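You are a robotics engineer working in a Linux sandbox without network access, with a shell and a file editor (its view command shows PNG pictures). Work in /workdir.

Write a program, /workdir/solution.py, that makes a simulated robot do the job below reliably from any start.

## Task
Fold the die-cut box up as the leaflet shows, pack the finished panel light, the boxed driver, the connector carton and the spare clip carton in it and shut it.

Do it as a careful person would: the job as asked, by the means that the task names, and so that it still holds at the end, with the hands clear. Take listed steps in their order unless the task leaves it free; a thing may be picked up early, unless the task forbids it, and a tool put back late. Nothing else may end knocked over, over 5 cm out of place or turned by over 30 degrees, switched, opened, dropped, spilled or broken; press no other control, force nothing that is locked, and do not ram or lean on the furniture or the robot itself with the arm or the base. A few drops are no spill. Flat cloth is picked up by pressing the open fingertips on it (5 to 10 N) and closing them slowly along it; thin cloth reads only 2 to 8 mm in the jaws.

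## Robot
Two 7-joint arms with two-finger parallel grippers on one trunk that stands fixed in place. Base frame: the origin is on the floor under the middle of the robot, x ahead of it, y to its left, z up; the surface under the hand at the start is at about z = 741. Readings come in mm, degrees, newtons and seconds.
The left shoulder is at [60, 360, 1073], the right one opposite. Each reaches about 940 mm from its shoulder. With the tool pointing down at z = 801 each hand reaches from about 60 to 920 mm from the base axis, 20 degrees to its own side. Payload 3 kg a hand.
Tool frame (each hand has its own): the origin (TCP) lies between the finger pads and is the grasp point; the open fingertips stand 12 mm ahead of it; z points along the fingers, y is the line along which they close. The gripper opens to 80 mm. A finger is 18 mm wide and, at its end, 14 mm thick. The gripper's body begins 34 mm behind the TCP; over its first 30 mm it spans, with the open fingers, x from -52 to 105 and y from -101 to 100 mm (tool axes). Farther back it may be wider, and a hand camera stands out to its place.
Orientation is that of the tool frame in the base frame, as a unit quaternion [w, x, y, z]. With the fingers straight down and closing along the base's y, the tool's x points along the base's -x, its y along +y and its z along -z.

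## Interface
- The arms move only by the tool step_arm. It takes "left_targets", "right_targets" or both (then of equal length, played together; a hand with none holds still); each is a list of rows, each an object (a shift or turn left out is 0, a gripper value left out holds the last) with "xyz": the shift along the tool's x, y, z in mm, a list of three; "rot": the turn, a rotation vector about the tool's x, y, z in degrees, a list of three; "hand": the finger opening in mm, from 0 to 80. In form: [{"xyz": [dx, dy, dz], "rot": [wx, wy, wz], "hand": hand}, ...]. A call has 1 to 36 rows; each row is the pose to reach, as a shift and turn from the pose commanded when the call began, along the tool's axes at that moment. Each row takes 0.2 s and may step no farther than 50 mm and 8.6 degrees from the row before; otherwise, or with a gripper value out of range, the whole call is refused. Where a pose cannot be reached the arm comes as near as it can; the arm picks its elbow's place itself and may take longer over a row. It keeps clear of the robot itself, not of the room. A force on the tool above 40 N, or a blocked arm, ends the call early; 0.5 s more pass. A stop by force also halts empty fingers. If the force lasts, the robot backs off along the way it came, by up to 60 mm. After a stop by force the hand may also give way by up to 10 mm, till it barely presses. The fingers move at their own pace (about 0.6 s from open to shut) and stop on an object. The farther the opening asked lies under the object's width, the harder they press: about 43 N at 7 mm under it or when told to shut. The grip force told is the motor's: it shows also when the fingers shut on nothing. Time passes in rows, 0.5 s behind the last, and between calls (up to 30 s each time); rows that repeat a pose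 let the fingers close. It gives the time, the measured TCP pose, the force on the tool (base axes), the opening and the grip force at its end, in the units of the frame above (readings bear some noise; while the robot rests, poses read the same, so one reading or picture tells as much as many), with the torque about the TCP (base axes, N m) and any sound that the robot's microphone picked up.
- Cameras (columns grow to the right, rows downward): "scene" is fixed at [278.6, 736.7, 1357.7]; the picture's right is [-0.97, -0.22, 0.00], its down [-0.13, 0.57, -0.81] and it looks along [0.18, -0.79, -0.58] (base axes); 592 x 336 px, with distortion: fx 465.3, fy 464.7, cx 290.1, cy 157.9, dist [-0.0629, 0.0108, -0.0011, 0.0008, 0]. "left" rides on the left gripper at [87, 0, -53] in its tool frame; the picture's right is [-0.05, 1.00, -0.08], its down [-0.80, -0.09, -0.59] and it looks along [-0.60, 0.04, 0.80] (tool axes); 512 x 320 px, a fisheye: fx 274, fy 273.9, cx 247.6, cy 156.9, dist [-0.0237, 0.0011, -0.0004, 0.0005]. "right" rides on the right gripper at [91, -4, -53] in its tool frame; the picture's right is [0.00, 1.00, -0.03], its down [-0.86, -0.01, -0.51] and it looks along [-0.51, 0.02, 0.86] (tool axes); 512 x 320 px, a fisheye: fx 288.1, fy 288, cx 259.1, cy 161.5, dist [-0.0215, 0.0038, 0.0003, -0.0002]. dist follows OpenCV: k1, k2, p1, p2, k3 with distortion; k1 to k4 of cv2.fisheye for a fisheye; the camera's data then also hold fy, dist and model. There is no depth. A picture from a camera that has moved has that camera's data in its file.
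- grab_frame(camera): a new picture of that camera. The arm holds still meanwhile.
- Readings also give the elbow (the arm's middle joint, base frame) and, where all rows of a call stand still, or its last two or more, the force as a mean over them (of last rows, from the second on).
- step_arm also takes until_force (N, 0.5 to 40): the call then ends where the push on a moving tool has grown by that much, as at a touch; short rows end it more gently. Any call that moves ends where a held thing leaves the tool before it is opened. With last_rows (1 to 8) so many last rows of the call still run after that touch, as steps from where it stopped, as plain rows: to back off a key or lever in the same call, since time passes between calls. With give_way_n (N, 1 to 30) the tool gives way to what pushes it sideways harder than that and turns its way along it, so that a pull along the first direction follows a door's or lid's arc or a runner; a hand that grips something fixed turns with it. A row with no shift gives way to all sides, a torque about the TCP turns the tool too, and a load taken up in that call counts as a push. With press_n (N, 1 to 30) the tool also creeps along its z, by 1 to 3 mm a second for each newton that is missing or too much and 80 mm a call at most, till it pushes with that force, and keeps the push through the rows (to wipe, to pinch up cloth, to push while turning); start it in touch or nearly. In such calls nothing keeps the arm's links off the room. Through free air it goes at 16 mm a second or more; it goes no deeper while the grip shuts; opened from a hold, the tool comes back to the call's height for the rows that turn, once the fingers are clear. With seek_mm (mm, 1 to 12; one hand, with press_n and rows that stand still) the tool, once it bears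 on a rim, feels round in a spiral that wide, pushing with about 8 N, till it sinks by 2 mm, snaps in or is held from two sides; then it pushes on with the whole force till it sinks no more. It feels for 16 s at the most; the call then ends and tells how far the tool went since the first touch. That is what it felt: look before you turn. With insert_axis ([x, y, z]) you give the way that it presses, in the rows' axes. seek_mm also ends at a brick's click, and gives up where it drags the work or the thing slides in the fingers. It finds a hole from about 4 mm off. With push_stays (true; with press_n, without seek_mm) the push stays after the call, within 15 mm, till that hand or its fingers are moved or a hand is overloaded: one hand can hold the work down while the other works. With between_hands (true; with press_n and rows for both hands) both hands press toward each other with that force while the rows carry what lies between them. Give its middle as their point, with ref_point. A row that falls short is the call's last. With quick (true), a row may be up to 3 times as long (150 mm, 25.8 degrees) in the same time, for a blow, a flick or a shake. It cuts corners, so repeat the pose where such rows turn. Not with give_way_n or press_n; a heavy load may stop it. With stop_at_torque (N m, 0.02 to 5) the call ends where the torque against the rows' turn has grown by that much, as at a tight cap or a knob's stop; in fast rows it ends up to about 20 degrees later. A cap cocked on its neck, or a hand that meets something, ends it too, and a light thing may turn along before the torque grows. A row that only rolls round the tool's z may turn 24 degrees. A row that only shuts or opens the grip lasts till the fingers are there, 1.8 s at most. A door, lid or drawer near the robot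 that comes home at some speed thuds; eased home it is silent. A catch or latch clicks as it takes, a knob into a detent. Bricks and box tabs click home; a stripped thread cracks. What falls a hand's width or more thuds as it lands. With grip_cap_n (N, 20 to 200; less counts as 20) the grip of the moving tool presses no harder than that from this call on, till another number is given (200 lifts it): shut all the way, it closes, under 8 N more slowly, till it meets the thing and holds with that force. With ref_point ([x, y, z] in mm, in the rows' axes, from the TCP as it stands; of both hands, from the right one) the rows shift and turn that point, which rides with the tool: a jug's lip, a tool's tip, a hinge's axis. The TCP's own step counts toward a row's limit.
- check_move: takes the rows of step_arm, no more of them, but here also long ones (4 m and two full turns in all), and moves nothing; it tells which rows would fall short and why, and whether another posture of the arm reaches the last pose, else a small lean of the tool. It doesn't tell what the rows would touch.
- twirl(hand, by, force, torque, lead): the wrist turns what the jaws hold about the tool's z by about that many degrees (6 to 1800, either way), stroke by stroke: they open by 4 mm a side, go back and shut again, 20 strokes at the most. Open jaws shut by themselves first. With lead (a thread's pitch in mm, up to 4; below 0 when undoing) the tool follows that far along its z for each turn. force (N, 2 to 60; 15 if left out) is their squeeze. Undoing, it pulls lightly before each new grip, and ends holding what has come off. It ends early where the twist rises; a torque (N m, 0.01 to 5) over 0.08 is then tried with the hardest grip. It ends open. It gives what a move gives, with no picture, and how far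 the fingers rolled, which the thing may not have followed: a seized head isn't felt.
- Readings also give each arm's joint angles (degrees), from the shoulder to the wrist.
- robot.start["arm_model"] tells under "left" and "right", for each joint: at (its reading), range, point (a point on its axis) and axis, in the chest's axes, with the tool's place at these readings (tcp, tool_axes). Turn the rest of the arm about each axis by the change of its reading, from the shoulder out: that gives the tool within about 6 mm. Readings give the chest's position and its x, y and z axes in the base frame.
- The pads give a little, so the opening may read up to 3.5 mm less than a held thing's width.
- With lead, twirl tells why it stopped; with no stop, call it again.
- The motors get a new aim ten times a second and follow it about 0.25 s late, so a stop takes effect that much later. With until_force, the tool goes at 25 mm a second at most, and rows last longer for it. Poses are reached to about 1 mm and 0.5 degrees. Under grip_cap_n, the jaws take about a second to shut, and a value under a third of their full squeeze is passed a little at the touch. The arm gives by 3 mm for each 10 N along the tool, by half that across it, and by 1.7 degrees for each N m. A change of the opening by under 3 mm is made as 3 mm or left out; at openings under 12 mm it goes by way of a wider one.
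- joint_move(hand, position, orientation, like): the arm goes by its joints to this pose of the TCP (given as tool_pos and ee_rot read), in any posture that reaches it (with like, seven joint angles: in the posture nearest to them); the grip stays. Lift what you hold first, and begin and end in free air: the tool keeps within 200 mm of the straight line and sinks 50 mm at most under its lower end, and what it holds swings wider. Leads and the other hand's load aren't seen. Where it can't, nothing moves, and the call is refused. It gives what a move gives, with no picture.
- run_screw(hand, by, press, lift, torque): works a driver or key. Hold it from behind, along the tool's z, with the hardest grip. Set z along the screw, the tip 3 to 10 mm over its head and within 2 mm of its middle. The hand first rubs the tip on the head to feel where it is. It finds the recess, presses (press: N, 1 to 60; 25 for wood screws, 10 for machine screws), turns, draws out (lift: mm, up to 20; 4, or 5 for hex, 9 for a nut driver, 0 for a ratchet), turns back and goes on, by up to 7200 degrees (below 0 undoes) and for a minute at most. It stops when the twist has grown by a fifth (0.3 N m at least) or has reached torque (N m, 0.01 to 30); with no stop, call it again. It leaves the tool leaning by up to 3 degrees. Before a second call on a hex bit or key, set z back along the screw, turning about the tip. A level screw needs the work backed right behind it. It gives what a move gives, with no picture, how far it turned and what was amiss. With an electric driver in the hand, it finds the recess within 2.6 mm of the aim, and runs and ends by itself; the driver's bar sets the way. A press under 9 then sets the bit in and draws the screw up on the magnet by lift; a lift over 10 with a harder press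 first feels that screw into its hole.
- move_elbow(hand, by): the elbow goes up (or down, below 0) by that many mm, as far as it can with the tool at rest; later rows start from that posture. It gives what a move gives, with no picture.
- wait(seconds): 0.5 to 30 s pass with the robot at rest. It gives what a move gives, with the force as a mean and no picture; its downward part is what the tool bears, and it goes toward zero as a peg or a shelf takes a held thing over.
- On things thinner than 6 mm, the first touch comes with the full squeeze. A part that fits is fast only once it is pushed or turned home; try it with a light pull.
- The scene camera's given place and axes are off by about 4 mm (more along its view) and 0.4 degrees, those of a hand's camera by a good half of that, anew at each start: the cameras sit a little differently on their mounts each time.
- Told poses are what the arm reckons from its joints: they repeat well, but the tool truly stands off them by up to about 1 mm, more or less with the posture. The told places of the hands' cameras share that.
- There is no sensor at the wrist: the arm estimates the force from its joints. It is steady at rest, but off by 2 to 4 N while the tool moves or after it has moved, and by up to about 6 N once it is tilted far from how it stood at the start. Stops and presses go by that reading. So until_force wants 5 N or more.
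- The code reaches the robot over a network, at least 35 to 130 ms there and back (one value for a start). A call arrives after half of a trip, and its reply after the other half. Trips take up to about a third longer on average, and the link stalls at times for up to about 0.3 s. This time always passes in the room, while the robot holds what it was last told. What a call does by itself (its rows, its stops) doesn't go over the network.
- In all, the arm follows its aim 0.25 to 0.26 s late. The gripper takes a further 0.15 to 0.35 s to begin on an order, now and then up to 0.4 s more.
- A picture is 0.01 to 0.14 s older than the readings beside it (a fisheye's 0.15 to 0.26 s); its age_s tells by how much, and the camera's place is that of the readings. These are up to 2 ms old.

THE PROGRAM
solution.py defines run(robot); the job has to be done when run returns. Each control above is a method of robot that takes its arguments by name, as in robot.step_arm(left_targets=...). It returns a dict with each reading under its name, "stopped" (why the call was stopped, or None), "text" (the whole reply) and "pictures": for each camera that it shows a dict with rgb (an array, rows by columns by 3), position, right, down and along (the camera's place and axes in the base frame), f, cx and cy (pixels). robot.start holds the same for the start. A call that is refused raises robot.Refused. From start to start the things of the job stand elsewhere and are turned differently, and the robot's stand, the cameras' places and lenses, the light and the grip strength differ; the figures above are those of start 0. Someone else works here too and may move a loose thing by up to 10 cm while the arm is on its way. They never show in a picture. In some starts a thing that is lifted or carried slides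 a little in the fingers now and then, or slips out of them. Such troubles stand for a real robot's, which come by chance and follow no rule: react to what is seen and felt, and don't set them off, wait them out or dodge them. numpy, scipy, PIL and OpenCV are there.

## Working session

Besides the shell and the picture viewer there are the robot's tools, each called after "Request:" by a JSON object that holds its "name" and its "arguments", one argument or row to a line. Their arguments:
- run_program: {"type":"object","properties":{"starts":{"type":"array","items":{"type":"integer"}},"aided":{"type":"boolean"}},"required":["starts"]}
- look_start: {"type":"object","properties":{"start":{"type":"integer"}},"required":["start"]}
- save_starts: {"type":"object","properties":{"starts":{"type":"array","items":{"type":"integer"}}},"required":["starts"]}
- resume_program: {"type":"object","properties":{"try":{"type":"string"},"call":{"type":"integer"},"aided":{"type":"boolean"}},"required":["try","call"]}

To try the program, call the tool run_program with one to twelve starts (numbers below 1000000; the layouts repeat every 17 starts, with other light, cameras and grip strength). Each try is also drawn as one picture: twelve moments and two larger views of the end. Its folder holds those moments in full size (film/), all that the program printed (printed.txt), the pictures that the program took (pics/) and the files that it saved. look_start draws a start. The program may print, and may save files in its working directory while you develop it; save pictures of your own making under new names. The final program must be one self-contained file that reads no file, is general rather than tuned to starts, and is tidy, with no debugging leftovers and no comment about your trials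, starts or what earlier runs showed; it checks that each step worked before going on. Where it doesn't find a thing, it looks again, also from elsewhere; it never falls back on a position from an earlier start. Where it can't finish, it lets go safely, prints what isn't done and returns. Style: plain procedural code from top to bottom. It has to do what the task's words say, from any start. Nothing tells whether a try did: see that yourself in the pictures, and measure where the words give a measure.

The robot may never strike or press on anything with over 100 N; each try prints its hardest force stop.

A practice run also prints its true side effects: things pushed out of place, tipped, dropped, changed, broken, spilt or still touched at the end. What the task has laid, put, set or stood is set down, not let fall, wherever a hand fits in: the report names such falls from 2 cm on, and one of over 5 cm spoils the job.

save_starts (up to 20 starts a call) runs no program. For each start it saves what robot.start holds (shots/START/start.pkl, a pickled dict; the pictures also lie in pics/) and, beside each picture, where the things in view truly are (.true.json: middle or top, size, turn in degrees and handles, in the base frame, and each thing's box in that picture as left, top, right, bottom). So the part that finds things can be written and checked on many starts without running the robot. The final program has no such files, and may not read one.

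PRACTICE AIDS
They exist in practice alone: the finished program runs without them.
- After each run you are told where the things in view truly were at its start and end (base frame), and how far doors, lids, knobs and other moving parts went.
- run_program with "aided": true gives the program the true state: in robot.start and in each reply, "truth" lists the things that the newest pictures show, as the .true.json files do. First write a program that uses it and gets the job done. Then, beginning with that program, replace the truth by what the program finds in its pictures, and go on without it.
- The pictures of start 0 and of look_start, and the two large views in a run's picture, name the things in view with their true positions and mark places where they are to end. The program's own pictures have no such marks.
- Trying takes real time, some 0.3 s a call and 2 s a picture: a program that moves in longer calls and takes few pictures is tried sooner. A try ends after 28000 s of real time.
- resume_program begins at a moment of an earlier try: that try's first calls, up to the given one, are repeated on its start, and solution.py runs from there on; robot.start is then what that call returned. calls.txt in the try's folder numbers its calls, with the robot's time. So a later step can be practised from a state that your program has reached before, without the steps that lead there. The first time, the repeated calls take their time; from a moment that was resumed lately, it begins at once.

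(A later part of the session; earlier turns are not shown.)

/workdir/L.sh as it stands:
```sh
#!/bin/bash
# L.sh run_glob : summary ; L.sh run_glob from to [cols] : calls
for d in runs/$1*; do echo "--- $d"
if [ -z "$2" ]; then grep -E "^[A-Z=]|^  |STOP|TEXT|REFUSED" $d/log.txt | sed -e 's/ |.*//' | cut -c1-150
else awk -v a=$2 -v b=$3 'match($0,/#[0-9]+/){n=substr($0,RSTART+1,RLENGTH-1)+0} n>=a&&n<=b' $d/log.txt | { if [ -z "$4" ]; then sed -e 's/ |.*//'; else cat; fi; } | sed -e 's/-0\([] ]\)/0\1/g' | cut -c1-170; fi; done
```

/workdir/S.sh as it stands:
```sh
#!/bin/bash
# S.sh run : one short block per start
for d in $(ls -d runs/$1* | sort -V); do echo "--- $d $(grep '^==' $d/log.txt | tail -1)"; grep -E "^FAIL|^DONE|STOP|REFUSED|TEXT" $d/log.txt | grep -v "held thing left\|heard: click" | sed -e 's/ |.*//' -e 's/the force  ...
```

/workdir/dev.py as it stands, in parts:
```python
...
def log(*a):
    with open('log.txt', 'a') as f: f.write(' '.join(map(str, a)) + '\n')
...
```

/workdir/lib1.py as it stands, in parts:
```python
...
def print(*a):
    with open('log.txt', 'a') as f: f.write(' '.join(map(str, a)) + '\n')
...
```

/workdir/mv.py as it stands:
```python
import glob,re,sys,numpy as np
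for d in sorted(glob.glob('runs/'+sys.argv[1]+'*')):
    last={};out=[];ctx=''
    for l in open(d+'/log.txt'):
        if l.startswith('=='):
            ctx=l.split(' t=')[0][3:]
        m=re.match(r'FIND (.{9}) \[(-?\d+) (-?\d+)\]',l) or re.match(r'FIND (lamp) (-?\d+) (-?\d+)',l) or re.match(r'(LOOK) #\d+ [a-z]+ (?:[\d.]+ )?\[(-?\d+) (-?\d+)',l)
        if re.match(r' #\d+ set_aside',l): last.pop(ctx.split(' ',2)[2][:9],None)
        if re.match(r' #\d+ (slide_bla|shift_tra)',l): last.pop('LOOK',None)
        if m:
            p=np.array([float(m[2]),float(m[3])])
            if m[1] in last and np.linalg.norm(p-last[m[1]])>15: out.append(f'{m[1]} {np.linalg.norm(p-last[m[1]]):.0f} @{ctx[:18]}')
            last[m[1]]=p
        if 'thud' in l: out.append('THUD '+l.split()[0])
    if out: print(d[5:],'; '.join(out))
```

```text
truly, at the start (base frame, mm): die-cut box middle [679.0, -60.0, 746.0], turned 178.0 degrees; finished panel light middle [672.0, 352.0, 833.0], turned 1.0 degrees; die-cut box inside top [679.0, -62.0, 747.0], turned 178.0 degrees; boxed driver middle [908.0, -394.0, 755.0], turned -175.0 degrees; connector carton middle [882.0, -334.0, 754.0], turned 29.0 degrees; spare clip carton middle [660.0, -492.0, 754.0], turned 32.0 degrees; spring clip middle [599.0, 345.0, 832.0], turned to -0.0 degrees (shut 0.0, open 140.0); die-cut box right front ear middle [538.0, 68.0, 746.0], turned to -0.0 degrees (shut 90.0, open 0.0); die-cut box inner wall middle [686.0, 123.0, 746.0], turned to -0.0 degrees (shut 90.0, open 0.0); die-cut box wall top middle [685.0, 94.0, 746.0], turned to -0.0 degrees (shut 90.0, open 0.0); die-cut box front wall middle [683.0, 64.0, 746.0], turned to -0.0 degrees (shut 90.0, open 0.0); spring clip middle [744.0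, 347.0, 832.0], turned to -0.0 degrees (shut 0.0, open 140.0); die-cut box right side middle [533.0, -55.0, 746.0], turned to 0.0 degrees (shut 90.0, open 0.0); die-cut box left front ear middle [829.0, 58.0, 746.0], turned to -0.0 degrees (shut 90.0, open 0.0); die-cut box left side middle [825.0, -65.0, 746.0], turned to 0.0 degrees (shut 90.0, open 0.0); die-cut box right back ear middle [529.0, -179.0, 746.0], turned to 0.0 degrees (shut 90.0, open 0.0)
truly, at the end (base frame, mm): die-cut box wall top middle [612.0, 108.0, 799.0], turned to 80.3 degrees (shut 90.0, open 0.0); die-cut box back wall middle [614.0, -85.0, 772.0], turned to 87.7 degrees (shut 90.0, open 0.0); die-cut box front wall middle [612.0, 111.0, 772.0], turned to 89.5 degrees (shut 90.0, open 0.0); die-cut box inner wall middle [612.0, 104.0, 774.0], turned to 98.8 degrees (shut 90.0, open 0.0); die-cut box lid flap middle [612.0, 100.0, 775.0], turned to 86.9 degrees (shut 90.0, open 0.0); die-cut box lid middle [613.0, 6.0, 798.0], turned to 92.9 degrees (shut 90.0, open 0.0); die-cut box left side middle [733.0, 15.0, 772.0], turned to 89.4 degrees (shut 90.0, open 0.0); die-cut box right lid wing middle [498.0, 8.0, 777.0], turned to 89.6 degrees (shut 90.0, open 0.0); die-cut box right side middle [493.0, 12.0, 772.0], turned to 89.7 degrees (shut 90.0, open 0.0); box leaflet middle [993.0, 4.0, 877.0], turned -86.0 degrees
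truly, parts that move: spring clip turns from 0 (shut) to 140 (open) degrees: -0 at the start, -0 to -0 on the way, -0 at the end; die-cut box right front ear turns from 90 (shut) to 0 (open) degrees: -0 at the start, -20.6 to 168.7 on the way, 89.6 at the end; die-cut box inner wall turns from 90 (shut) to 0 (open) degrees: -0 at the start, -8.6 to 110 on the way, 98.8 at the end; die-cut box wall top turns from 90 (shut) to 0 (open) degrees: -0 at the start, -0 to 97.2 on the way, 80.3 at the end; die-cut box front wall turns from 90 (shut) to 0 (open) degrees: -0 at the start, -0 to 91.1 on the way, 89.5 at the end; spring clip turns from 0 (shut) to 140 (open) degrees: -0 at the start, -0 to -0 on the way, -0 at the end; die-cut box right side turns from 90 (shut) to 0 (open) degrees: 0 at the start, 0 to 144.3 on the way, 89.7 at the end; die-cut box left front ear turns from 90 (shut) to 0 (open) degrees: -0 at the start, -18.9 to 168.1 on the way, 89.6 at the end

start 49: the program ran to its end; ended at 1300 s after 672 calls; force stops 1, the hardest at 40 N; side effects: none; picture: runs/086_start49/film.png
truly, at the start (base frame, mm): die-cut box middle [572.0, -99.0, 740.0], turned -179.0 degrees; finished panel light middle [630.0, 195.0, 827.0], turned -3.0 degrees; die-cut box inside top [572.0, -101.0, 741.0], turned -179.0 degrees; boxed driver middle [501.0, -583.0, 749.0], turned -101.0 degrees; connector carton middle [890.0, -531.0, 748.0], turned -8.0 degrees; spare clip carton middle [730.0, -548.0, 748.0], turned 178.0 degrees; die-cut box right lid wing middle [440.0, -349.0, 740.0], turned to 0.0 degrees (shut 90.0, open 0.0); spring clip middle [557.0, 193.0, 827.0], turned to -0.0 degrees (shut 0.0, open 140.0); die-cut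 box lid flap middle [578.0, -457.0, 740.0], turned to 0.0 degrees (shut 90.0, open 0.0); die-cut box lid middle [576.0, -343.0, 740.0], turned to 0.0 degrees (shut 90.0, open 0.0); die-cut box right front ear middle [423.0, 22.0, 740.0], turned to 0.0 degrees (shut 90.0, open 0.0); die-cut box front wall middle [569.0, 25.0, 740.0], turned to -0.0 degrees (shut 90.0, open 0.0); die-cut box wall top middle [569.0, 55.0, 740.0], turned to -0.0 degrees (shut 90.0, open 0.0); die-cut box inner wall middle [568.0, 84.0, 740.0], turned to -0.0 degrees (shut 90.0, open 0.0); die-cut box right side middle [426.0, -102.0, 740.0], turned to 0.0 degrees (shut 90.0, open 0.0); die-cut box right back ear middle [428.0, -225.0, 740.0], turned to 0.0 degrees (shut 90.0, open 0.0)
truly, at the end (base frame, mm): die-cut box middle [547.0, -107.0, 740.0], turned 180.0 degrees; finished panel light middle [575.0, -117.0, 759.0], turned -180.0 degrees; boxed driver middle [461.0, -162.0, 752.0], turned -90.0 degrees; connector carton middle [463.0, -51.0, 751.0], turned 0.0 degrees; spare clip carton middle [745.0, -568.0, 748.0], turned 178.0 degrees; die-cut box lid flap middle [546.0, -445.0, 813.0], turned to 57.2 degrees (shut 90.0, open 0.0); die-cut box left lid wing middle [662.0, -346.0, 794.0], turned to 88.3 degrees (shut 90.0, open 0.0); die-cut box wall top middle [548.0, -13.0, 794.0], turned to 81.2 degrees (shut 90.0, open 0.0); die-cut box front wall middle [548.0, -9.0, 767.0], turned to 89.5 degrees (shut 90.0, open 0.0); die-cut box lid middle [547.0, -347.0, 773.0], turned to -1.6 degrees (shut 90.0, open 0.0); die-cut box inner wall middle [548.0, -16.0, 768.0], turned to 97.9 degrees (shut 90.0, open 0.0); die-cut box right lid wing middle [431.0, -345.0, 794.0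], turned to 88.0 degrees (shut 90.0, open 0.0); die-cut box left side middle [667.0, -107.0, 767.0], turned to 88.8 degrees (shut 90.0, open 0.0); die-cut box right side middle [428.0, -107.0, 767.0], turned to 89.8 degrees (shut 90.0, open 0.0); die-cut box left back ear middle [638.0, -202.0, 767.0], turned to 88.9 degrees (shut 90.0, open 0.0); die-cut box back wall middle [547.0, -231.0, 746.0], turned to 13.9 degrees (shut 90.0, open 0.0)
truly, parts that move: die-cut box right lid wing turns from 90 (shut) to 0 (open) degrees: 0 at the start, -2.2 to 165.3 on the way, 88 at the end; spring clip turns from 0 (shut) to 140 (open) degrees: -0 at the start, -0 to -0 on the way, -0 at the end; die-cut box lid flap turns from 90 (shut) to 0 (open) degrees: 0 at the start, -1.3 to 73.4 on the way, 57.2 at the end; die-cut box lid turns from 90 (shut) to 0 (open) degrees: 0 at the start, -1.7 to 9.6 on the way, -1.6 at the end; die-cut box right front ear turns from 90 (shut) to 0 (open) degrees: 0 at the start, -19.9 to 167.7 on the way, 89.6 at the end; die-cut box front wall turns from 90 (shut) to 0 (open) degrees: -0 at the start, -0 to 91 on the way, 89.5 at the end; die-cut box wall top turns from 90 (shut) to 0 (open) degrees: -0 at the start, -0 to 97.9 on the way, 81.2 at the end; die-cut box inner wall turns from 90 (shut) to 0 (open) degrees: -0 at the start, -8 to 109.6 on the way, 97.9 at the end

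start 51: the program ran to its end; ended at 319 s after 163 calls; force stops 0; side effects: none; picture: runs/086_start51/film.png
truly, at the start (base frame, mm): die-cut box middle [552.0, 45.0, 732.0], turned 166.0 degrees; finished panel light middle [522.0, 340.0, 819.0], turned -4.0 degrees; die-cut box inside top [551.0, 43.0, 734.0], turned 166.0 degrees; boxed driver middle [542.0, -375.0, 742.0], turned 158.0 degrees; connector carton middle [326.0, -329.0, 741.0], turned 51.0 degrees; spare clip carton middle [408.0, -363.0, 741.0], turned -94.0 degrees; spring clip middle [594.0, 330.0, 819.0], turned to -0.0 degrees (shut 0.0, open 140.0); die-cut box lid middle [495.0, -192.0, 732.0], turned to 0.0 degrees (shut 90.0, open 0.0); spring clip middle [449.0, 339.0, 819.0], turned to -0.0 degrees (shut 0.0, open 140.0); die-cut box lid flap middle [468.0, -303.0, 732.0], turned to 0.0 degrees (shut 90.0, open 0.0); die-cut box left lid wing middle [626.0, -227.0, 732.0], turned to 0.0 degrees (shut 90.0, open 0.0); die-cut box wall top middle [588.0, 195.0, 732.0], turned to -0.0 degrees (shut 90.0, open 0.0); die-cut box front wall middle [581.0, 166.0, 732.0], turned to -0.0 degrees (shut 90.0, open 0.0); die-cut box inner wall middle [595.0, 223.0, 732.0], turned to -0.0 degrees (shut 90.0, open 0.0); die-cut box right front ear middle [439.0, 199.0, 732.0], turned to 0.0 degrees (shut 90.0, open 0.0); die-cut box back wall middle [523.0, -76.0, 732.0], turned to -0.0 degrees (shut 90.0, open 0.0)
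truly, at the end (base frame, mm): die-cut box middle [449.0, -40.0, 732.0], turned 167.0 degrees; finished panel light middle [522.0, 340.0, 819.0], turned -4.0 degrees; die-cut box inside top [449.0, -42.0, 734.0], turned 167.0 degrees; boxed driver middle [585.0, -489.0, 742.0], turned 159.0 degrees; connector carton middle [362.0, -522.0, 741.0], turned 50.0 degrees; spare clip carton middle [479.0, -541.0, 741.0], turned -93.0 degrees; spring clip middle [449.0, 339.0, 819.0], turned to -0.0 degrees (shut 0.0, open 140.0); spring clip middle [594.0, 330.0, 819.0], turned to -0.0 degrees (shut 0.0, open 140.0); die-cut box lid middle [395.0, -277.0, 732.0], turned to 0.0 degrees (shut 90.0, open 0.0); die-cut box inner wall middle [491.0, 138.0, 732.0], turned to -0.0 degrees (shut 90.0, open 0.0); die-cut box wall top middle [484.0, 110.0, 732.0], turned to -0.0 degrees (shut 90.0, open 0.0); die-cut box left lid wing middle [527.0, -311.0, 732.0], turned to 0.1 degrees (shut 90.0, open 0.0); die-cut box front wall middle [477.0, 81.0, 732.0], turned to 0.0 degrees (shut 90.0, open 0.0); die-cut box back wall middle [422.0, -161.0, 732.0], turned to -0.0 degrees (shut 90.0, open 0.0); die-cut box lid flap middle [369.0, -389.0, 732.0], turned to 0.0 degrees (shut 90.0, open 0.0); die-cut box left back ear middle [564.0, -193.0, 732.0], turned to 0.0 degrees (shut 90.0, open 0.0)
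truly, parts that move: spring clip turns from 0 (shut) to 140 (open) degrees: -0 at the start, -0 to -0 on the way, -0 at the end; die-cut box lid turns from 90 (shut) to 0 (open) degrees: 0 at the start, 0 to 0 on the way, 0 at the end; spring clip turns from 0 (shut) to 140 (open) degrees: -0 at the start, -0 to -0 on the way, -0 at the end; die-cut box lid flap turns from 90 (shut) to 0 (open) degrees: 0 at the start, 0 to 0 on the way, 0 at the end; die-cut box left lid wing turns from 90 (shut) to 0 (open) degrees: 0 at the start, 0 to 0.1 on the way, 0.1 at the end; die-cut box wall top turns from 90 (shut) to 0 (open) degrees: -0 at the start, -0 to -0 on the way, -0 at the end; die-cut box front wall turns from 90 (shut) to 0 (open) degrees: -0 at the start, -0 to -0 on the way, 0 at the end; die-cut box inner wall turns from 90 (shut) to 0 (open) degrees: -0 at the start, -0 to -0 on the way, -0 at the end

start 53: the program ran to its end; ended at 1342 s after 655 calls; force stops 0; side effects: none; picture: runs/086_start53/film.png
truly, at the start (base frame, mm): die-cut box middle [450.0, 150.0, 751.0], turned -177.0 degrees; finished panel light middle [509.0, 491.0, 838.0], turned -3.0 degrees; die-cut box inside top [450.0, 148.0, 753.0], turned -177.0 degrees; boxed driver middle [590.0, -259.0, 761.0], turned 52.0 degrees; connector carton middle [410.0, -312.0, 760.0], turned -133.0 degrees; spare clip carton middle [743.0, -239.0, 760.0], turned 125.0 degrees; die-cut box left front ear middle [590.0, 280.0, 751.0], turned to 0.0 degrees (shut 90.0, open 0.0); die-cut box front wall middle [444.0, 274.0, 751.0], turned to -0.0 degrees (shut 90.0, open 0.0); die-cut box left side middle [596.0, 157.0, 751.0], turned to 0.0 degrees (shut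 90.0, open 0.0); die-cut box lid flap middle [467.0, -208.0, 751.0], turned to 0.0 degrees (shut 90.0, open 0.0); die-cut box wall top middle [443.0, 304.0, 751.0], turned to -0.0 degrees (shut 90.0, open 0.0); die-cut box inner wall middle [441.0, 333.0, 751.0], turned to -0.0 degrees (shut 90.0, open 0.0); die-cut box lid middle [462.0, -93.0, 751.0], turned to 0.0 degrees (shut 90.0, open 0.0); spring clip middle [581.0, 481.0, 838.0], turned to -0.0 degrees (shut 0.0, open 140.0); spring clip middle [436.0, 490.0, 838.0], turned to -0.0 degrees (shut 0.0, open 140.0); die-cut box left lid wing middle [598.0, -90.0, 751.0], turned to 0.0 degrees (shut 90.0, open 0.0)
truly, at the end (base frame, mm): die-cut box wall top middle [457.0, 100.0, 805.0], turned to 80.4 degrees (shut 90.0, open 0.0); die-cut box back wall middle [459.0, -93.0, 778.0], turned to 87.7 degrees (shut 90.0, open 0.0); die-cut box front wall middle [457.0, 103.0, 778.0], turned to 89.5 degrees (shut 90.0, open 0.0); die-cut box inner wall middle [457.0, 96.0, 780.0], turned to 98.7 degrees (shut 90.0, open 0.0); die-cut box lid flap middle [457.0, 92.0, 781.0], turned to 87.0 degrees (shut 90.0, open 0.0); die-cut box lid middle [458.0, -2.0, 804.0], turned to 92.8 degrees (shut 90.0, open 0.0); die-cut box left side middle [578.0, 7.0, 778.0], turned to 89.3 degrees (shut 90.0, open 0.0); die-cut box right lid wing middle [343.0, 0.0, 783.0], turned to 89.3 degrees (shut 90.0, open 0.0); die-cut box right side middle [338.0, 4.0, 778.0], turned to 90.1 degrees (shut 90.0, open 0.0); box leaflet middle [832.0, 107.0, 883.0], turned -99.0 degrees
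truly, parts that move: die-cut box left front ear turns from 90 (shut) to 0 (open) degrees: 0 at the start, -25.2 to 168.5 on the way, 89.6 at the end; die-cut box front wall turns from 90 (shut) to 0 (open) degrees: -0 at the start, -0 to 91.2 on the way, 89.5 at the end; die-cut box left side turns from 90 (shut) to 0 (open) degrees: 0 at the start, 0 to 146.1 on the way, 89.3 at the end; die-cut box lid flap turns from 90 (shut) to 0 (open) degrees: 0 at the start, -0.7 to 103 on the way, 87 at the end; die-cut box wall top turns from 90 (shut) to 0 (open) degrees: -0 at the start, -0 to 98.3 on the way, 80.4 at the end; die-cut box inner wall turns from 90 (shut) to 0 (open) degrees: -0 at the start, -9.2 to 111.9 on the way, 98.7 at the end; die-cut box lid turns from 90 (shut) to 0 (open) degrees: 0 at the start, -1.8 to 92.8 on the way, 92.8 at the end; spring clip turns from 0 (shut) to 140 (open) degrees: -0 at the start, -0 to -0 on the way, -0 at the end

start 54: the program ran to its end; ended at 694 s after 348 calls; force stops 0; side effects: none; picture: runs/086_start54/film.png
truly, at the start (base frame, mm): die-cut box middle [662.0, 85.0, 742.0], turned 171.0 degrees; finished panel light middle [669.0, 366.0, 828.0], turned 3.0 degrees; die-cut box inside top [661.0, 83.0, 743.0], turned 171.0 degrees; boxed driver middle [934.0, -261.0, 751.0], turned 78.0 degrees; connector carton middle [757.0, -503.0, 750.0], turned -8.0 degrees; spare clip carton middle [749.0, -401.0, 750.0], turned 81.0 degrees; spring clip middle [596.0, 357.0, 828.0], turned to -0.0 degrees (shut 0.0, open 140.0); die-cut box right lid wing middle [490.0, -138.0, 742.0], turned to 0.0 degrees (shut 90.0, open 0.0); die-cut box lid flap middle [607.0, -269.0,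 742.0], turned to 0.0 degrees (shut 90.0, open 0.0); die-cut box lid middle [625.0, -156.0, 742.0], turned to 0.0 degrees (shut 90.0, open 0.0); die-cut box right front ear middle [536.0, 229.0, 742.0], turned to 0.0 degrees (shut 90.0, open 0.0); die-cut box right side middle [517.0, 107.0, 742.0], turned to 0.0 degrees (shut 90.0, open 0.0); die-cut box right back ear middle [498.0, -15.0, 742.0], turned to 0.0 degrees (shut 90.0, open 0.0); die-cut box back wall middle [643.0, -38.0, 742.0], turned to -0.0 degrees (shut 90.0, open 0.0); die-cut box front wall middle [681.0, 208.0, 742.0], turned to -0.0 degrees (shut 90.0, open 0.0); die-cut box wall top middle [685.0, 237.0, 742.0], turned to -0.0 degrees (shut 90.0, open 0.0)
truly, at the end (base frame, mm): die-cut box middle [615.0, 5.0, 742.0], turned 175.0 degrees; finished panel light middle [669.0, 366.0, 828.0], turned 3.0 degrees; die-cut box inside top [615.0, 3.0, 743.0], turned 175.0 degrees; boxed driver middle [804.0, -412.0, 751.0], turned 78.0 degrees; connector carton middle [757.0, -503.0, 750.0], turned -8.0 degrees; spare clip carton middle [643.0, -541.0, 750.0], turned 80.0 degrees; spring clip middle [596.0, 357.0, 828.0], turned to -0.0 degrees (shut 0.0, open 140.0); spring clip middle [741.0, 364.0, 828.0], turned to -0.0 degrees (shut 0.0, open 140.0); die-cut box wall top middle [627.0, 134.0, 787.0], turned to 55.1 degrees (shut 90.0, open 0.0); die-cut box inner wall middle [625.0, 108.0, 797.0], turned to 56.6 degrees (shut 90.0, open 0.0); die-cut box lid middle [593.0, -237.0, 742.0], turned to 0.0 degrees (shut 90.0, open 0.0); die-cut box front wall middle [626.0, 119.0, 763.0], turned to 51.9 degrees (shut 90.0, open 0.0); die-cut box left front ear middle [717.0, 92.0, 771.0],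 turned to 87.4 degrees (shut 90.0, open 0.0); die-cut box left back ear middle [700.0, -98.0, 771.0], turned to 88.5 degrees (shut 90.0, open 0.0); die-cut box left lid wing middle [728.0, -253.0, 742.0], turned to 0.0 degrees (shut 90.0, open 0.0); die-cut box back wall middle [604.0, -119.0, 742.0], turned to -0.0 degrees (shut 90.0, open 0.0)
truly, parts that move: spring clip turns from 0 (shut) to 140 (open) degrees: -0 at the start, -0 to -0 on the way, -0 at the end; die-cut box right lid wing turns from 90 (shut) to 0 (open) degrees: 0 at the start, 0 to 0.1 on the way, 0 at the end; die-cut box lid flap turns from 90 (shut) to 0 (open) degrees: 0 at the start, 0 to 0 on the way, 0 at the end; die-cut box lid turns from 90 (shut) to 0 (open) degrees: 0 at the start, 0 to 0.2 on the way, 0 at the end; die-cut box right front ear turns from 90 (shut) to 0 (open) degrees: 0 at the start, -22.2 to 167.9 on the way, 87.6 at the end; die-cut box right side turns from 90 (shut) to 0 (open) degrees: 0 at the start, 0 to 145 on the way, 83.6 at the end; die-cut box right back ear turns from 90 (shut) to 0 (open) degrees: 0 at the start, -22.2 to 170.1 on the way, 89.2 at the end; die-cut box back wall turns from 90 (shut) to 0 (open) degrees: -0 at the start, -0.3 to 0.2 on the way, -0 at the end

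start 56: the program ran to its end; ended at 1412 s after 708 calls; force stops 0; side effects: none; picture: runs/086_start56/film.png
truly, at the start (base frame, mm): die-cut box middle [608.0, -6.0, 751.0], turned 159.0 degrees; finished panel light middle [645.0, 289.0, 838.0], turned -7.0 degrees; die-cut box inside top [607.0, -8.0, 753.0], turned 159.0 degrees; boxed driver middle [607.0, -486.0, 761.0], turned 68.0 degrees; connector carton middle [671.0, -496.0, 760.0], turned -8.0 degrees; spare clip carton middle [459.0, -470.0, 760.0], turned 168.0 degrees; spring clip middle [572.0, 291.0, 838.0], turned to -0.0 degrees (shut 0.0, open 140.0); spring clip middle [716.0, 274.0, 838.0], turned to -0.0 degrees (shut 0.0, open 140.0); die-cut box right front ear middle [517.0, 162.0, 751.0], turned to 0.0 degrees (shut 90.0, open 0.0); die-cut box lid flap middle [477.0, -339.0, 751.0], turned to 0.0 degrees (shut 90.0, open 0.0); die-cut box front wall middle [653.0, 110.0, 751.0], turned to -0.0 degrees (shut 90.0, open 0.0); die-cut box right side middle [472.0, 47.0, 751.0], turned to 0.0 degrees (shut 90.0, open 0.0); die-cut box wall top middle [664.0, 138.0, 751.0], turned to -0.0 degrees (shut 90.0, open 0.0); die-cut box inner wall middle [674.0, 165.0, 751.0], turned to -0.0 degrees (shut 90.0, open 0.0); die-cut box lid middle [519.0, -233.0, 751.0], turned to 0.0 degrees (shut 90.0, open 0.0); die-cut box right lid wing middle [391.0, -186.0, 751.0], turned to 0.0 degrees (shut 90.0, open 0.0)
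truly, at the end (base frame, mm): die-cut box wall top middle [543.0, 96.0, 805.0], turned to 80.7 degrees (shut 90.0, open 0.0); die-cut box front wall middle [543.0, 99.0, 778.0], turned to 89.5 degrees (shut 90.0, open 0.0); die-cut box back wall middle [548.0, -97.0, 778.0], turned to 87.7 degrees (shut 90.0, open 0.0); die-cut box inner wall middle [543.0, 92.0, 780.0], turned to 98.4 degrees (shut 90.0, open 0.0); die-cut box lid flap middle [543.0, 87.0, 780.0], turned to 86.8 degrees (shut 90.0, open 0.0); die-cut box lid middle [545.0, -6.0, 803.0], turned to 93.0 degrees (shut 90.0, open 0.0); die-cut box left side middle [665.0, 4.0, 778.0], turned to 89.4 degrees (shut 90.0, open 0.0); die-cut box right side middle [426.0, -2.0, 778.0], turned to 89.9 degrees (shut 90.0, open 0.0); box leaflet middle [943.0, -35.0, 883.0], turned -106.0 degrees
truly, parts that move: spring clip turns from 0 (shut) to 140 (open) degrees: -0 at the start, -0 to -0 on the way, -0 at the end; spring clip turns from 0 (shut) to 140 (open) degrees: -0 at the start, -0 to -0 on the way, -0 at the end; die-cut box right front ear turns from 90 (shut) to 0 (open) degrees: 0 at the start, -21.8 to 170.7 on the way, 89.6 at the end; die-cut box lid flap turns from 90 (shut) to 0 (open) degrees: 0 at the start, -1.4 to 101.9 on the way, 86.8 at the end; die-cut box front wall turns from 90 (shut) to 0 (open) degrees: -0 at the start, -0 to 91.1 on the way, 89.5 at the end; die-cut box right side turns from 90 (shut) to 0 (open) degrees: 0 at the start, -1.2 to 144.8 on the way, 89.9 at the end; die-cut box wall top turns from 90 (shut) to 0 (open) degrees: -0 at the start, -0 to 98 on the way, 80.7 at the end; die-cut box inner wall turns from 90 (shut) to 0 (open) degrees: -0 at the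 start, -9.1 to 109.7 on the way, 98.4 at the end
```

```bash
cd /workdir; ./S.sh 086 4; python3 mv.py 086
```

```text
--- runs/086_start35 == #509 lay_lamp t=1034 real=1437
FAIL Stuck('the panel light does not lie in its place') pack_lamp:1386 < rest:1666
--- runs/086_start38 == #696 tuck_flap 114 t=1396 real=1959
 #56 TEXT heard: thud
 #227 lift_edge r [139.3 -10.3 16.1] e[6 -0 2] F[1 1 -1] w59.7/0.8 o[0 3 5] STOP in row 2 (left hand):  40 N 
DONE
--- runs/086_start40 == #642 tuck_flap 114 t=1290 real=1876
DONE
--- runs/086_start41 == #649 tuck_flap 114 t=1322 real=1934
 #59 TEXT heard: thud
DONE
--- runs/086_start42 == #358 lock_front t=703 real=925
 #379 TEXT heard: thud
FAIL Stuck('the tabs did not click home') lock_front:1193 < fold_front:1202 < rest:1666
--- runs/086_start47 == #334 lock_front t=684 real=930
 #290 lift_edge l [0.7 176.0 25.2] e[1 27 -37] F[0 -1 1] w60.1/0.2 o[-0 -1 1] STOP in row 9 (right hand):  40 N 
FAIL Stuck('the tabs did not click home') lock_front:1193 < fold_front:1202 < rest:1666
--- runs/086_start48 == #646 tuck_flap 114 t=1318 real=1944
 #167 lift_edge r [140.9 -12.1 15.7] e[27 -2 -38] F[1 -0 0] w60.0/0.1 o[-5 3 13] STOP in row 2 (left hand):  40 N 
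DONE
--- runs/086_start49 == #620 pack_carton spare clip carton 12 t=1232 real=1789
 #551 slide_lam l [25.5 -44.9 51.2] e[0 7 -3] F[1 0 0] w0.0/0.1 o[-2 -1 -2] STOP in row 12 (left hand):  40 N 
FAIL Stuck('the spare clip carton was not found') spot_carton:838 < pack_carton:1426 < pack_cartons:1442 < rest:1666
--- runs/086_start51 == #64 slide_blank t=137 real=155
FAIL Stuck('the blank did not slide') slide_blank:928 < rest:1666
--- runs/086_start53 == #630 tuck_flap 114 t=1309 real=1943
DONE
--- runs/086_start54 == #324 lock_front t=650 real=864
 #179 REFUSED joint_move it found no way there; nothing moved
FAIL Stuck('the tabs did not click home') lock_front:1193 < fold_front:1202 < rest:1666
--- runs/086_start56 == #685 tuck_flap 114 t=1381 real=1998
DONE
086_start35 connector 89 @#38 set_aside conn
086_start38 THUD #56
086_start41 THUD #59
086_start42 THUD #379
086_start56 boxed dri 72 @#589 pack_carton b
```

```bash
cd /workdir; for a in "42 352 382" "47 330 356" "54 320 346"; do set -- $a; ./L.sh 086_start$1 $2 $3 | sed -e 's/ o\[[^]]*\]//' | grep -v "stand_asi\|set_elbow" | cut -c1-100; done
```

```text
--- runs/086_start42
 #352 roll_fron l [0.0 85.2 62.2] e[0 -1 3] F[2 0 10] w40.0/1.9 
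 #353 roll_fron r [0.7 -61.8 67.6] e[-2 1 -9] F[3 0 0] w0.0/14.9 
 #358 roll_fron l [0.6 86.4 46.2] e[1 -2 4] F[0 1 6] w24.6/6.8 
== #358 lock_front t=703 real=925
 #359 lock_fron l [1.2 83.6 31.4] e[1 0 3] F[0 3 8] w30.6/4.0 
 #360 lock_fron l [-0.4 86.9 30.1] e[0 -2 2] F[0 1 0] w30.1/3.0 STOP in row 3 (left hand): the held 
 #361 lock_fron l [0.2 88.4 29.8] e[0 -1 2] F[2 -1 3] w29.7/1.6 
 #362 lock_fron l [0.5 89.2 29.1] e[1 0 1] F[-1 2 5] w22.9/19.4 
 #363 lock_fron l [0.5 89.4 30.0] e[0 0 2] F[0 0 3] w29.9/3.7 
 #364 lock_fron l [0.5 89.3 29.9] e[0 0 2] F[1 3 1] w22.0/18.6 
 #365 lock_fron l [-0.1 91.7 28.5] e[0 0 0] F[1 1 -1] w30.4/1.1 
 #366 lock_fron l [0.2 92.6 27.8] e[0 1 0] F[1 2 0] w22.0/17.0 
 #367 lock_fron l [0.1 92.7 27.4] e[0 1 -1] F[1 1 -3] w30.8/1.5 
 #368 lock_fron l [0.6 93.0 27.9] e[1 1 0] F[1 4 0] w20.5/18.8 
 #369 lock_fron l [0.3 91.8 27.6] e[0 0 0] F[0 0 0] w30.8/1.9 
 #370 lock_fron l [0.6 91.9 28.0] e[1 0 0] F[1 2 0] w18.3/18.4 
 #371 lock_fron l [0.2 94.4 28.1] e[0 0 0] F[0 1 0] w30.4/1.4 
 #372 lock_fron l [0.6 94.8 27.6] e[1 0 0] F[1 2 0] w17.8/16.5 
 #373 lock_fron l [0.5 94.7 27.8] e[1 0 0] F[1 2 -1] w17.6/15.8 
 #374 lock_fron l [0.8 94.7 27.5] e[1 0 -1] F[-3 2 13] w17.4/15.7 
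 #375 lock_fron l [0.9 94.8 27.1] e[0 0 0] F[-5 3 20] w17.2/15.5 
 #376 lock_fron l [2.0 94.7 23.4] e[1 0 -4] F[-6 5 28] w17.6/16.7 
 #377 lock_fron l [0.8 94.2 102.0] e[-1 -1 -13] F[1 0 -2] w42.2/5.2 
 #379 TEXT heard: thud
FAIL Stuck('the tabs did not click home') lock_front:1193 < fold_front:1202 < rest:1666
--- runs/086_start47
 #333 roll_fron l [1.0 85.6 46.7] e[1 -3 5] F[1 1 3] w23.0/4.8 STOP in row 20 (left hand): the held 
 #334 roll_fron l [1.1 86.8 45.8] e[1 -1 4] F[1 -2 8] w22.3/3.3 
== #334 lock_front t=684 real=930
 #335 lock_fron l [0.3 84.2 29.7] e[0 1 2] F[0 2 7] w33.1/2.7 
 #336 lock_fron l [0.3 88.6 28.6] e[0 0 1] F[0 -1 5] w29.9/2.0 
 #337 lock_fron l [-0.0 89.9 28.8] e[0 1 1] F[0 1 5] w22.3/22.5 
 #338 lock_fron l [-0.1 89.5 28.3] e[0 0 0] F[0 1 4] w31.0/1.9 
 #339 lock_fron l [0.2 89.9 28.3] e[0 1 0] F[-2 2 4] w19.8/23.7 
 #340 lock_fron l [0.4 93.0 27.8] e[0 1 0] F[-1 1 3] w30.6/1.4 
 #341 lock_fron l [0.5 92.6 28.3] e[1 1 0] F[-1 2 4] w17.6/20.8 
 #342 lock_fron l [-0.1 92.4 27.5] e[0 0 0] F[0 1 3] w30.6/2.6 
 #343 lock_fron l [0.4 92.2 28.0] e[0 0 0] F[0 2 4] w14.8/21.5 
 #344 lock_fron l [0.0 92.6 27.7] e[0 1 0] F[0 2 3] w30.2/1.4 
 #345 lock_fron l [-0.3 92.2 27.5] e[0 0 0] F[0 1 3] w9.4/25.9 
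 #346 lock_fron l [-0.3 95.0 27.6] e[0 0 0] F[0 1 2] w30.2/0.0 
 #347 lock_fron l [-0.3 95.0 27.6] e[0 0 0] F[0 0 2] w9.4/25.9 
 #348 lock_fron l [-0.3 95.0 27.6] e[0 0 0] F[0 1 2] w9.4/25.8 
 #349 lock_fron l [-0.2 94.9 27.5] e[0 0 0] F[-4 3 14] w9.4/26.1 
 #350 lock_fron l [-0.2 94.9 27.4] e[0 0 0] F[-7 5 21] w9.4/25.7 
 #351 lock_fron l [0.1 94.7 26.7] e[0 0 -1] F[-10 7 27] w9.4/25.9 
 #352 lock_fron l [0.2 95.0 104.4] e[0 0 -11] F[1 -1 0] w40.3/0.0 
FAIL Stuck('the tabs did not click home') lock_front:1193 < fold_front:1202 < rest:1666
--- runs/086_start54
 #324 roll_fron l [1.0 87.6 46.4] e[1 -1 4] F[-1 -1 9] w24.7/8.6 
== #324 lock_front t=650 real=864
 #325 lock_fron l [1.3 83.5 31.3] e[1 0 3] F[-1 1 9] w33.1/2.2 
 #326 lock_fron l [0.8 88.0 29.5] e[1 -1 1] F[0 -4 4] w31.2/1.3 
 #327 lock_fron l [0.9 89.2 28.8] e[1 0 1] F[-1 -2 2] w22.8/18.4 
 #328 lock_fron l [0.2 89.4 28.3] e[0 0 0] F[-2 -2 2] w30.2/0.9 
 #329 lock_fron l [0.2 90.2 28.3] e[0 1 0] F[-1 0 1] w22.1/16.7 
 #330 lock_fron l [0.5 92.6 29.1] e[1 1 1] F[-2 -2 3] w30.2/1.4 
 #331 lock_fron l [0.3 93.2 28.6] e[0 1 1] F[-1 -1 4] w21.4/17.6 
 #332 lock_fron l [0.2 92.4 28.5] e[0 0 0] F[-2 1 1] w30.5/0.9 
 #333 lock_fron l [1.1 92.5 28.4] e[1 1 0] F[-1 2 3] w20.9/16.4 
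 #334 lock_fron l [0.7 92.5 28.2] e[1 0 0] F[-2 -1 3] w30.5/0.7 
 #335 lock_fron l [1.1 92.9 28.7] e[1 1 1] F[-1 0 3] w19.7/19.1 
 #336 lock_fron l [0.4 95.7 28.0] e[0 1 0] F[-2 -1 1] w30.2/1.5 
 #337 lock_fron l [0.6 95.7 28.5] e[1 1 0] F[-2 0 2] w16.8/19.7 
 #338 lock_fron l [0.6 95.7 28.5] e[1 1 0] F[-2 0 2] w16.6/19.5 
 #339 lock_fron l [1.0 95.4 27.7] e[1 1 0] F[-5 2 12] w16.1/20.1 
 #340 lock_fron l [1.3 95.4 27.7] e[0 0 0] F[-9 3 20] w15.8/19.5 
 #341 lock_fron l [1.5 95.3 27.6] e[0 0 0] F[-10 4 28] w15.4/20.3 
 #342 lock_fron l [0.5 94.1 102.1] e[-1 -1 -13] F[-1 0 -1] w39.8/0.0 
FAIL Stuck('the tabs did not click home') lock_front:1193 < fold_front:1202 < rest:1666
```

```bash
cd /workdir && cat > lk.py <<'EOF'
import glob,re,sys
for pat in sys.argv[1:]:
  for d in sorted(glob.glob('runs/'+pat+'*')):
    t=open(d+'/log.txt').read()
    if 'lock_front' not in t: continue
    rows=re.findall(r'#\d+ lock_fron l \[(\S+) (\S+) (\S+)\] e\[.*?\] F\[\S+ \S+ (\S+)\] w(\S+)/(\S+)',t)
    z=re.findall(r'LOOK.*err\[\S+ \S+ (\S+) ',t[:t.index('lock_front')])
    cl=[r for r in rows if float(r[5])>10]
    ck=re.findall(r'#(\d+) TEXT heard: (.*click.*)',t); n=re.findall(r'#(\d+) lock_fron',t)
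    free=re.findall(r' l .* w0.0/(\S+)',t)
    print(d[5:].replace('start',''),'dz',z[-1] if z else '', 'g',free[2] if len(free)>2 else '',' '.join(f'{float(r[4]):.0f}@{float(r[2]):.0f}/{r[3]}' for r in cl),[c[1].count('click') for c in ck])
EOF
python3 lk.py 077 082 086
```

```text
077_0 dz -0.2 g 33.4 16@29/4 9@29/1 9@27/2 9@27/1 9@27/11 9@27/19 10@26/28 [2]
077_1 dz -0.2 g 31.0 15@29/4 9@28/2 9@28/1 9@28/1 9@28/12 9@28/19 10@26/28 [2]
077_14 dz -0.6 g 27.3 19@29/4 9@28/0 9@28/0 9@28/1 9@28/13 9@27/19 10@25/26 [2]
077_15 dz -0.6 g 18.4 20@30/3 15@31/2 9@28/2 9@28/-2 9@28/-2 9@27/12 9@27/21 9@26/27 [2]
077_3 dz -0.2 g 23.3 19@29/2 9@29/0 9@28/-0 10@28/-0 10@28/10 10@27/18 [2]
077_4 dz 0.3 g 22.4 22@30/4 20@30/3 17@30/4 11@28/2 9@28/0 9@28/0 9@28/0 9@28/12 9@26/20 9@23/28 [2]
077_6 dz 0.1 g 22.7 22@29/4 21@29/4 16@29/3 10@28/0 9@28/-0 9@28/0 9@28/13 9@26/19 [2]
077_7 dz 0.3 g 23.9 21@29/2 16@30/2 9@28/-1 9@28/-0 9@28/-1 9@27/14 9@27/20 [2]
077_8 dz 0.5 g 24.5 22@29/2 18@29/2 9@28/1 9@28/-2 9@28/-1 9@28/12 9@26/20 [2]
082_17 dz -0.5 g 22.5 9@30/5 9@28/0 9@28/1 9@28/11 9@27/19 9@23/26 [2]
082_19 dz 0.2 g 25.7 20@30/3 16@29/3 9@28/-0 9@28/-1 9@28/0 9@28/11 9@27/19 9@23/28 [2]
082_20 dz -0.7 g 16.1 22@30/6 20@31/2 16@29/3 13@29/2 10@28/1 9@29/-1 9@29/0 9@29/12 9@29/21 10@27/26 [2]
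082_22 dz 0.4 g 21.5 21@29/4 18@29/3 14@28/2 10@28/1 9@28/0 9@27/0 9@27/12 9@26/20 [2]
082_26 dz -0.4 g 15.7 23@29/3 20@29/2 19@28/2 13@28/3 9@28/0 9@28/0 9@28/-0 9@28/13 9@28/21 9@25/25 [2]
082_27 dz 0.3 g 18.4 22@29/1 20@29/2 18@28/1 16@28/0 15@28/0 11@28/-2 9@28/-2 9@28/12 9@27/22 9@23/28 [2]
082_28 dz -0.3 g 17.3 22@29/1 20@29/2 18@29/2 15@29/1 10@29/1 9@28/1 9@28/-0 9@28/12 9@28/21 9@27/28 [2]
082_29 dz 0.4 g 29.2 17@29/4 9@28/4 9@28/-0 9@28/0 9@28/11 10@27/21 10@23/0 [2]
082_30 dz -1.2 g 22.3 22@30/4 20@29/2 13@29/2 9@28/0 9@28/1 9@28/1 9@28/12 10@27/19 10@23/27 [2]
082_33 dz 0.1 g 18.8 22@30/4 19@31/3 18@28/1 11@29/0 9@28/-1 9@28/0 9@28/-1 9@28/11 9@28/21 9@26/27 [2]
086_35 dz 0.3 g 32.8 9@30/5 9@28/-0 9@28/1 9@28/13 9@28/20 [2]
086_38 dz 0.5 g 28.3 20@29/5 12@31/0 9@28/-0 9@28/2 9@28/2 9@28/12 9@28/20 9@27/26 [2]
086_40 dz -0.3 g 30.4 19@30/4 10@30/2 9@28/0 9@28/0 9@28/14 9@27/20 9@23/26 [2]
086_41 dz 0.5 g 24.9 18@29/3 9@28/-0 9@28/-2 9@28/0 9@28/12 9@27/19 9@24/26 [2]
086_42 dz 0.1 g 15.6 23@29/5 22@30/1 22@28/-0 20@28/0 18@28/-0 18@28/-0 18@28/-1 17@28/13 17@27/20 18@23/28 []
086_47 dz -0.3 g 20.0 22@29/5 20@28/4 18@28/4 15@28/4 9@28/3 9@28/2 9@28/2 9@28/14 9@27/21 9@27/27 []
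086_48 dz 0.1 g 29.5 18@30/3 9@28/-0 9@29/1 9@29/-0 9@29/11 9@28/19 9@23/27 [2]
086_49 dz 0.4 g 27.2 19@30/4 10@31/0 9@28/-0 9@28/-0 9@28/12 9@27/20 9@23/27 [2]
086_53 dz -0.1 g 29.0 20@30/4 14@31/2 9@28/-1 9@28/-1 9@28/-1 9@28/12 9@26/20 9@23/26 [2]
086_54 dz 0.0 g 15.9 23@29/2 22@28/1 21@29/4 21@28/3 20@29/3 17@28/2 17@28/2 16@28/12 16@28/20 15@28/28 []
086_56 dz 0.1 g 28.9 20@30/5 14@31/0 9@29/2 9@28/-1 9@28/-1 9@28/13 9@26/19 9@23/27 [2]
```

```bash
cd /workdir && ./L.sh 086_start35 513 577 | grep -E "FIND|true fin|slide_lam.*F\[[-0-9]+ [-0-9]+ ([4-9]|[0-9][0-9])\]|LOOK" | sed -e 's/ o\[[^]]*\]//' | cut -c1-75; ./L.sh 086_start51 64 162 | grep -E "LOOK|slide_bla. *. \[[^]]* 1[0-9]\.[0-9]\]" | sed -e 's/ o\[[^]]*\]//' | cut -c1-90; ./L.sh 086_start49 | grep -E "FIND spare|==.*(aside|carton)" | cut -c1-80
```

```text
 #519 slide_lam l [25.4 -50.8 51.0] e[0 0 -3] F[1 1 4] w0.0/32.8 
LOOK #526 l 0.89 [506 -53 739 0.1] err[2.7 -0.7 0.3 0.1] fro=90 led=80 inn=
FIND lamp in box [20.1  5.4]
  true finished  [19 4 21] yaw -180 tilt 180
 #530 slide_lam l [24.5 -9.4 50.9] e[0 1 0] F[0 4 7] w0.0/32.8 
LOOK #536 l 0.96 [505 -53 739 0.1] err[2.4 -1.2 0.3 0.1] fro=90 led=80 inn=
FIND lamp in box [23.9 -6.3]
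  true finished  [24 -8 21] yaw -180 tilt 180
 #540 slide_lam l [25.0 -9.4 50.9] e[0 1 0] F[1 2 4] w0.0/31.9 
LOOK #546 l 0.96 [506 -53 739 0.1] err[2.7 -0.7 0.3 0.1] fro=90 led=80 inn=
FIND lamp in box [23.9 -6.4]
  true finished  [23 -8 21] yaw -179 tilt 180
 #550 slide_lam l [24.7 -9.8 50.7] e[0 0 0] F[0 3 5] w0.0/33.0 
LOOK #556 l 0.96 [506 -53 739 0.1] err[2.6 -0.8 0.3 0.1] fro=90 led=80 inn=
FIND lamp in box [24.3 -6.7]
  true finished  [23 -8 21] yaw -179 tilt 180
 #560 slide_lam l [26.0 -8.9 50.7] e[1 1 0] F[0 3 7] w0.0/33.3 
LOOK #566 l 0.96 [506 -54 739 0.1] err[2.7 -1.1 0.3 0.1] fro=90 led=80 inn=
FIND lamp in box [25.  -6.9]
  true finished  [24 -8 21] yaw -179 tilt 180
 #570 slide_lam l [25.2 -9.5 50.8] e[1 0 0] F[1 2 6] w0.0/30.7 
LOOK #577 end [506 -54 739 0.1] err[2.7 -1.1 0.3 0.1] fro=90 led=80 inn=99 
LOOK #73 blank [551 46 731 -12.5] err[-0.9 0.7 0.0 1.1]  
 #82 slide_bla l [-84.0 -37.7 13.8] e[0 0 0] F[0 1 0] w0.0/20.4 
 #82 slide_bla r [-18.1 -292.5 12.7] e[2 1 4] F[0 3 8] w0.0/20.4 
LOOK #95 blank [505 -40 733 -25.8] err[3.5 -0.7 2.2 0.3]  
 #104 slide_bla l [-66.7 43.2 15.3] e[3 2 4] F[1 2 15] w0.0/21.2 
 #104 slide_bla r [54.6 -193.0 15.2] e[1 0 4] F[2 -3 8] w0.0/18.0 
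LOOK #116 blank [476 -36 731 -19.5] err[-0.4 0.8 0.0 1.0]  
 #125 slide_bla l [-34.1 56.3 15.5] e[3 1 4] F[5 2 6] w0.0/20.5 
 #125 slide_bla r [60.6 -191.2 15.1] e[0 0 4] F[-3 -3 9] w0.0/20.4 
LOOK #139 blank [462 -39 731 -15.4] err[-0.5 0.6 -0.1 1.0]  
 #148 slide_bla l [-15.5 64.0 15.4] e[4 1 4] F[5 1 8] w0.0/20.1 
 #148 slide_bla r [59.7 -189.3 15.2] e[0 0 4] F[-1 -3 10] w0.0/20.4 
LOOK #160 blank [450 -40 731 -12.2] err[1.0 0.2 0.0 0.7]  
FIND spare cli [726 -547] -3 h20 s1.02 err[-4.5 0.6 -1]
== #26 set_aside boxed driver t=42 real=58
== #47 set_aside spare clip carton t=92 real=106
FIND spare cli [724 -550] -2 h20 s1.04 err[-5.6 -1.5 0]
== #59 set_aside connector carton t=120 real=135
== #574 pack_cartons t=1131 real=1686
== #578 pack_carton boxed driver -24 t=1133 real=1689
== #599 pack_carton connector carton 38 t=1182 real=1739
== #620 pack_carton spare clip carton 12 t=1232 real=1789
FIND spare cli None None
FIND spare cli [745 -568] 178 h20 s0.97 err[-0.4 -0.4 -0]
FIND spare cli None None
FIND spare cli [749 -564] 57 h20 s0.77 err[3.8 3.6 59]
FIND spare cli None None
FIND spare cli None None
FIND spare cli [749 -563] 62 h20 s0.79 err[4.0 4.9 64]
FIND spare cli None None
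FIND spare cli None None
FIND spare cli [745 -568] 178 h20 s1.02 err[0.4 -0.1 -0]
FIND spare cli None None
FIND spare cli [743 -568] -1 h20 s1.00 err[-2.4 -0.5 1]
FIND spare cli None None
FIND spare cli [745 -568] -1 h20 s0.99 err[-0.3 -0.0 1]
FIND spare cli None None
```

```bash
cd /workdir && cat off.py; ./L.sh 086_start51 74 82 | sed -e 's/ o\[[^]]*\]//' | cut -c1-90
```

```text
import pickle,zlib,sys,time,glob
exec(''.join(open(f'/workdir/s{k}.py').read() for k in (1,2,3,4)))
_d=open('/workdir/dev.py').read()
exec(_d[:_d.index('def log')]+_d[_d.index('def num'):_d.index('class Proxy')]+_d[_d.index('def true_box'):_d.index('def report')])
def looks(run,kind='look'):
    for L in pickle.load(open(f'{run}/dev.pkl','rb'))[1]:
        if L['kind']!=kind: continue
        vars(job).update(pickle.loads(zlib.decompress(L['state'])));DEV.truth=L['truth']
        L['views']=[dict(v,rgb=cv2.GaussianBlur(cv2.imdecode(v['rgb'],1).astype(np.float32),(0,0),0.7),free=cv2.imdecode(v['free'],0).astype(np.float32)) for v in L['views']]
        yield L
def draw(v,outline=None,K=1.0):
    im=cv2.resize((v['rgb']*(0.6+0.4*v['free'][...,None])).astype(np.uint8)[...,::-1],None,fx=K,fy=K).copy()
    o=outline or box_outline(v,job.origin,job.yaw,job.folds)
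    _,s,shown=edge_profiles(v,o,1.5)
    for p,k in zip(o[0][shown],s.max(1)[shown]): cv2.circle(im,tuple(np.round(p*K).astype(int)),1,(0,255,0) if k>0.08 else (0,0,255),-1)
    return im
def sheet(ims,cols):
    ims=ims+[ims[0]*0]*(-len(ims)%cols)
    cv2.imwrite('/workdir/v/a.png',np.vstack([np.hstack(ims[k:k+cols]) for k in range(0,len(ims),cols)]))
if __name__=='__main__':
    ims=[]
    for a in sys.argv[1:]:
        r,ns=a.split(':');ns=list(map(int,ns.split(',')))
        for L in looks(glob.glob(f'runs/{r}*')[0]):
            if L['n'] in ns:
                fit_box(L['views'],L['args'][1:],8,0);ims+=[draw(v) for v in L['views']]
    sheet(ims,3)
--- runs/086_start51
 #74 hover l [10.1 71.0 112.3] e[0 1 0] F[0 -1 1] w0.0/20.7 
 #75 hover l [9.9 69.7 112.0] e[0 0 0] F[-3 -1 2] w0.0/20.7 
 #76 touch_car l [10.3 69.2 27.4] e[0 -1 1] F[-1 -1 1] w0.0/20.7 
 #77 touch_car l [10.8 69.5 19.8] e[1 0 17] F[-1 -1 2] w0.0/20.5 touch
 #78 hover r [61.1 -191.4 112.1] e[1 -1 0] F[2 -2 1] w0.0/20.8 
 #79 hover r [60.3 -189.4 112.1] e[0 1 0] F[2 -2 0] w0.0/20.7 
 #80 touch_car r [59.7 -189.7 26.9] e[0 0 0] F[0 -2 0] w0.0/20.4 
 #81 touch_car r [59.5 -189.7 15.4] e[0 0 13] F[0 -1 0] w0.0/20.6 touch
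 #82 slide_bla l [-84.0 -37.7 13.8] e[0 0 0] F[0 1 0] w0.0/20.4 
 #82 slide_bla r [-18.1 -292.5 12.7] e[2 1 4] F[0 3 8] w0.0/20.4 
```

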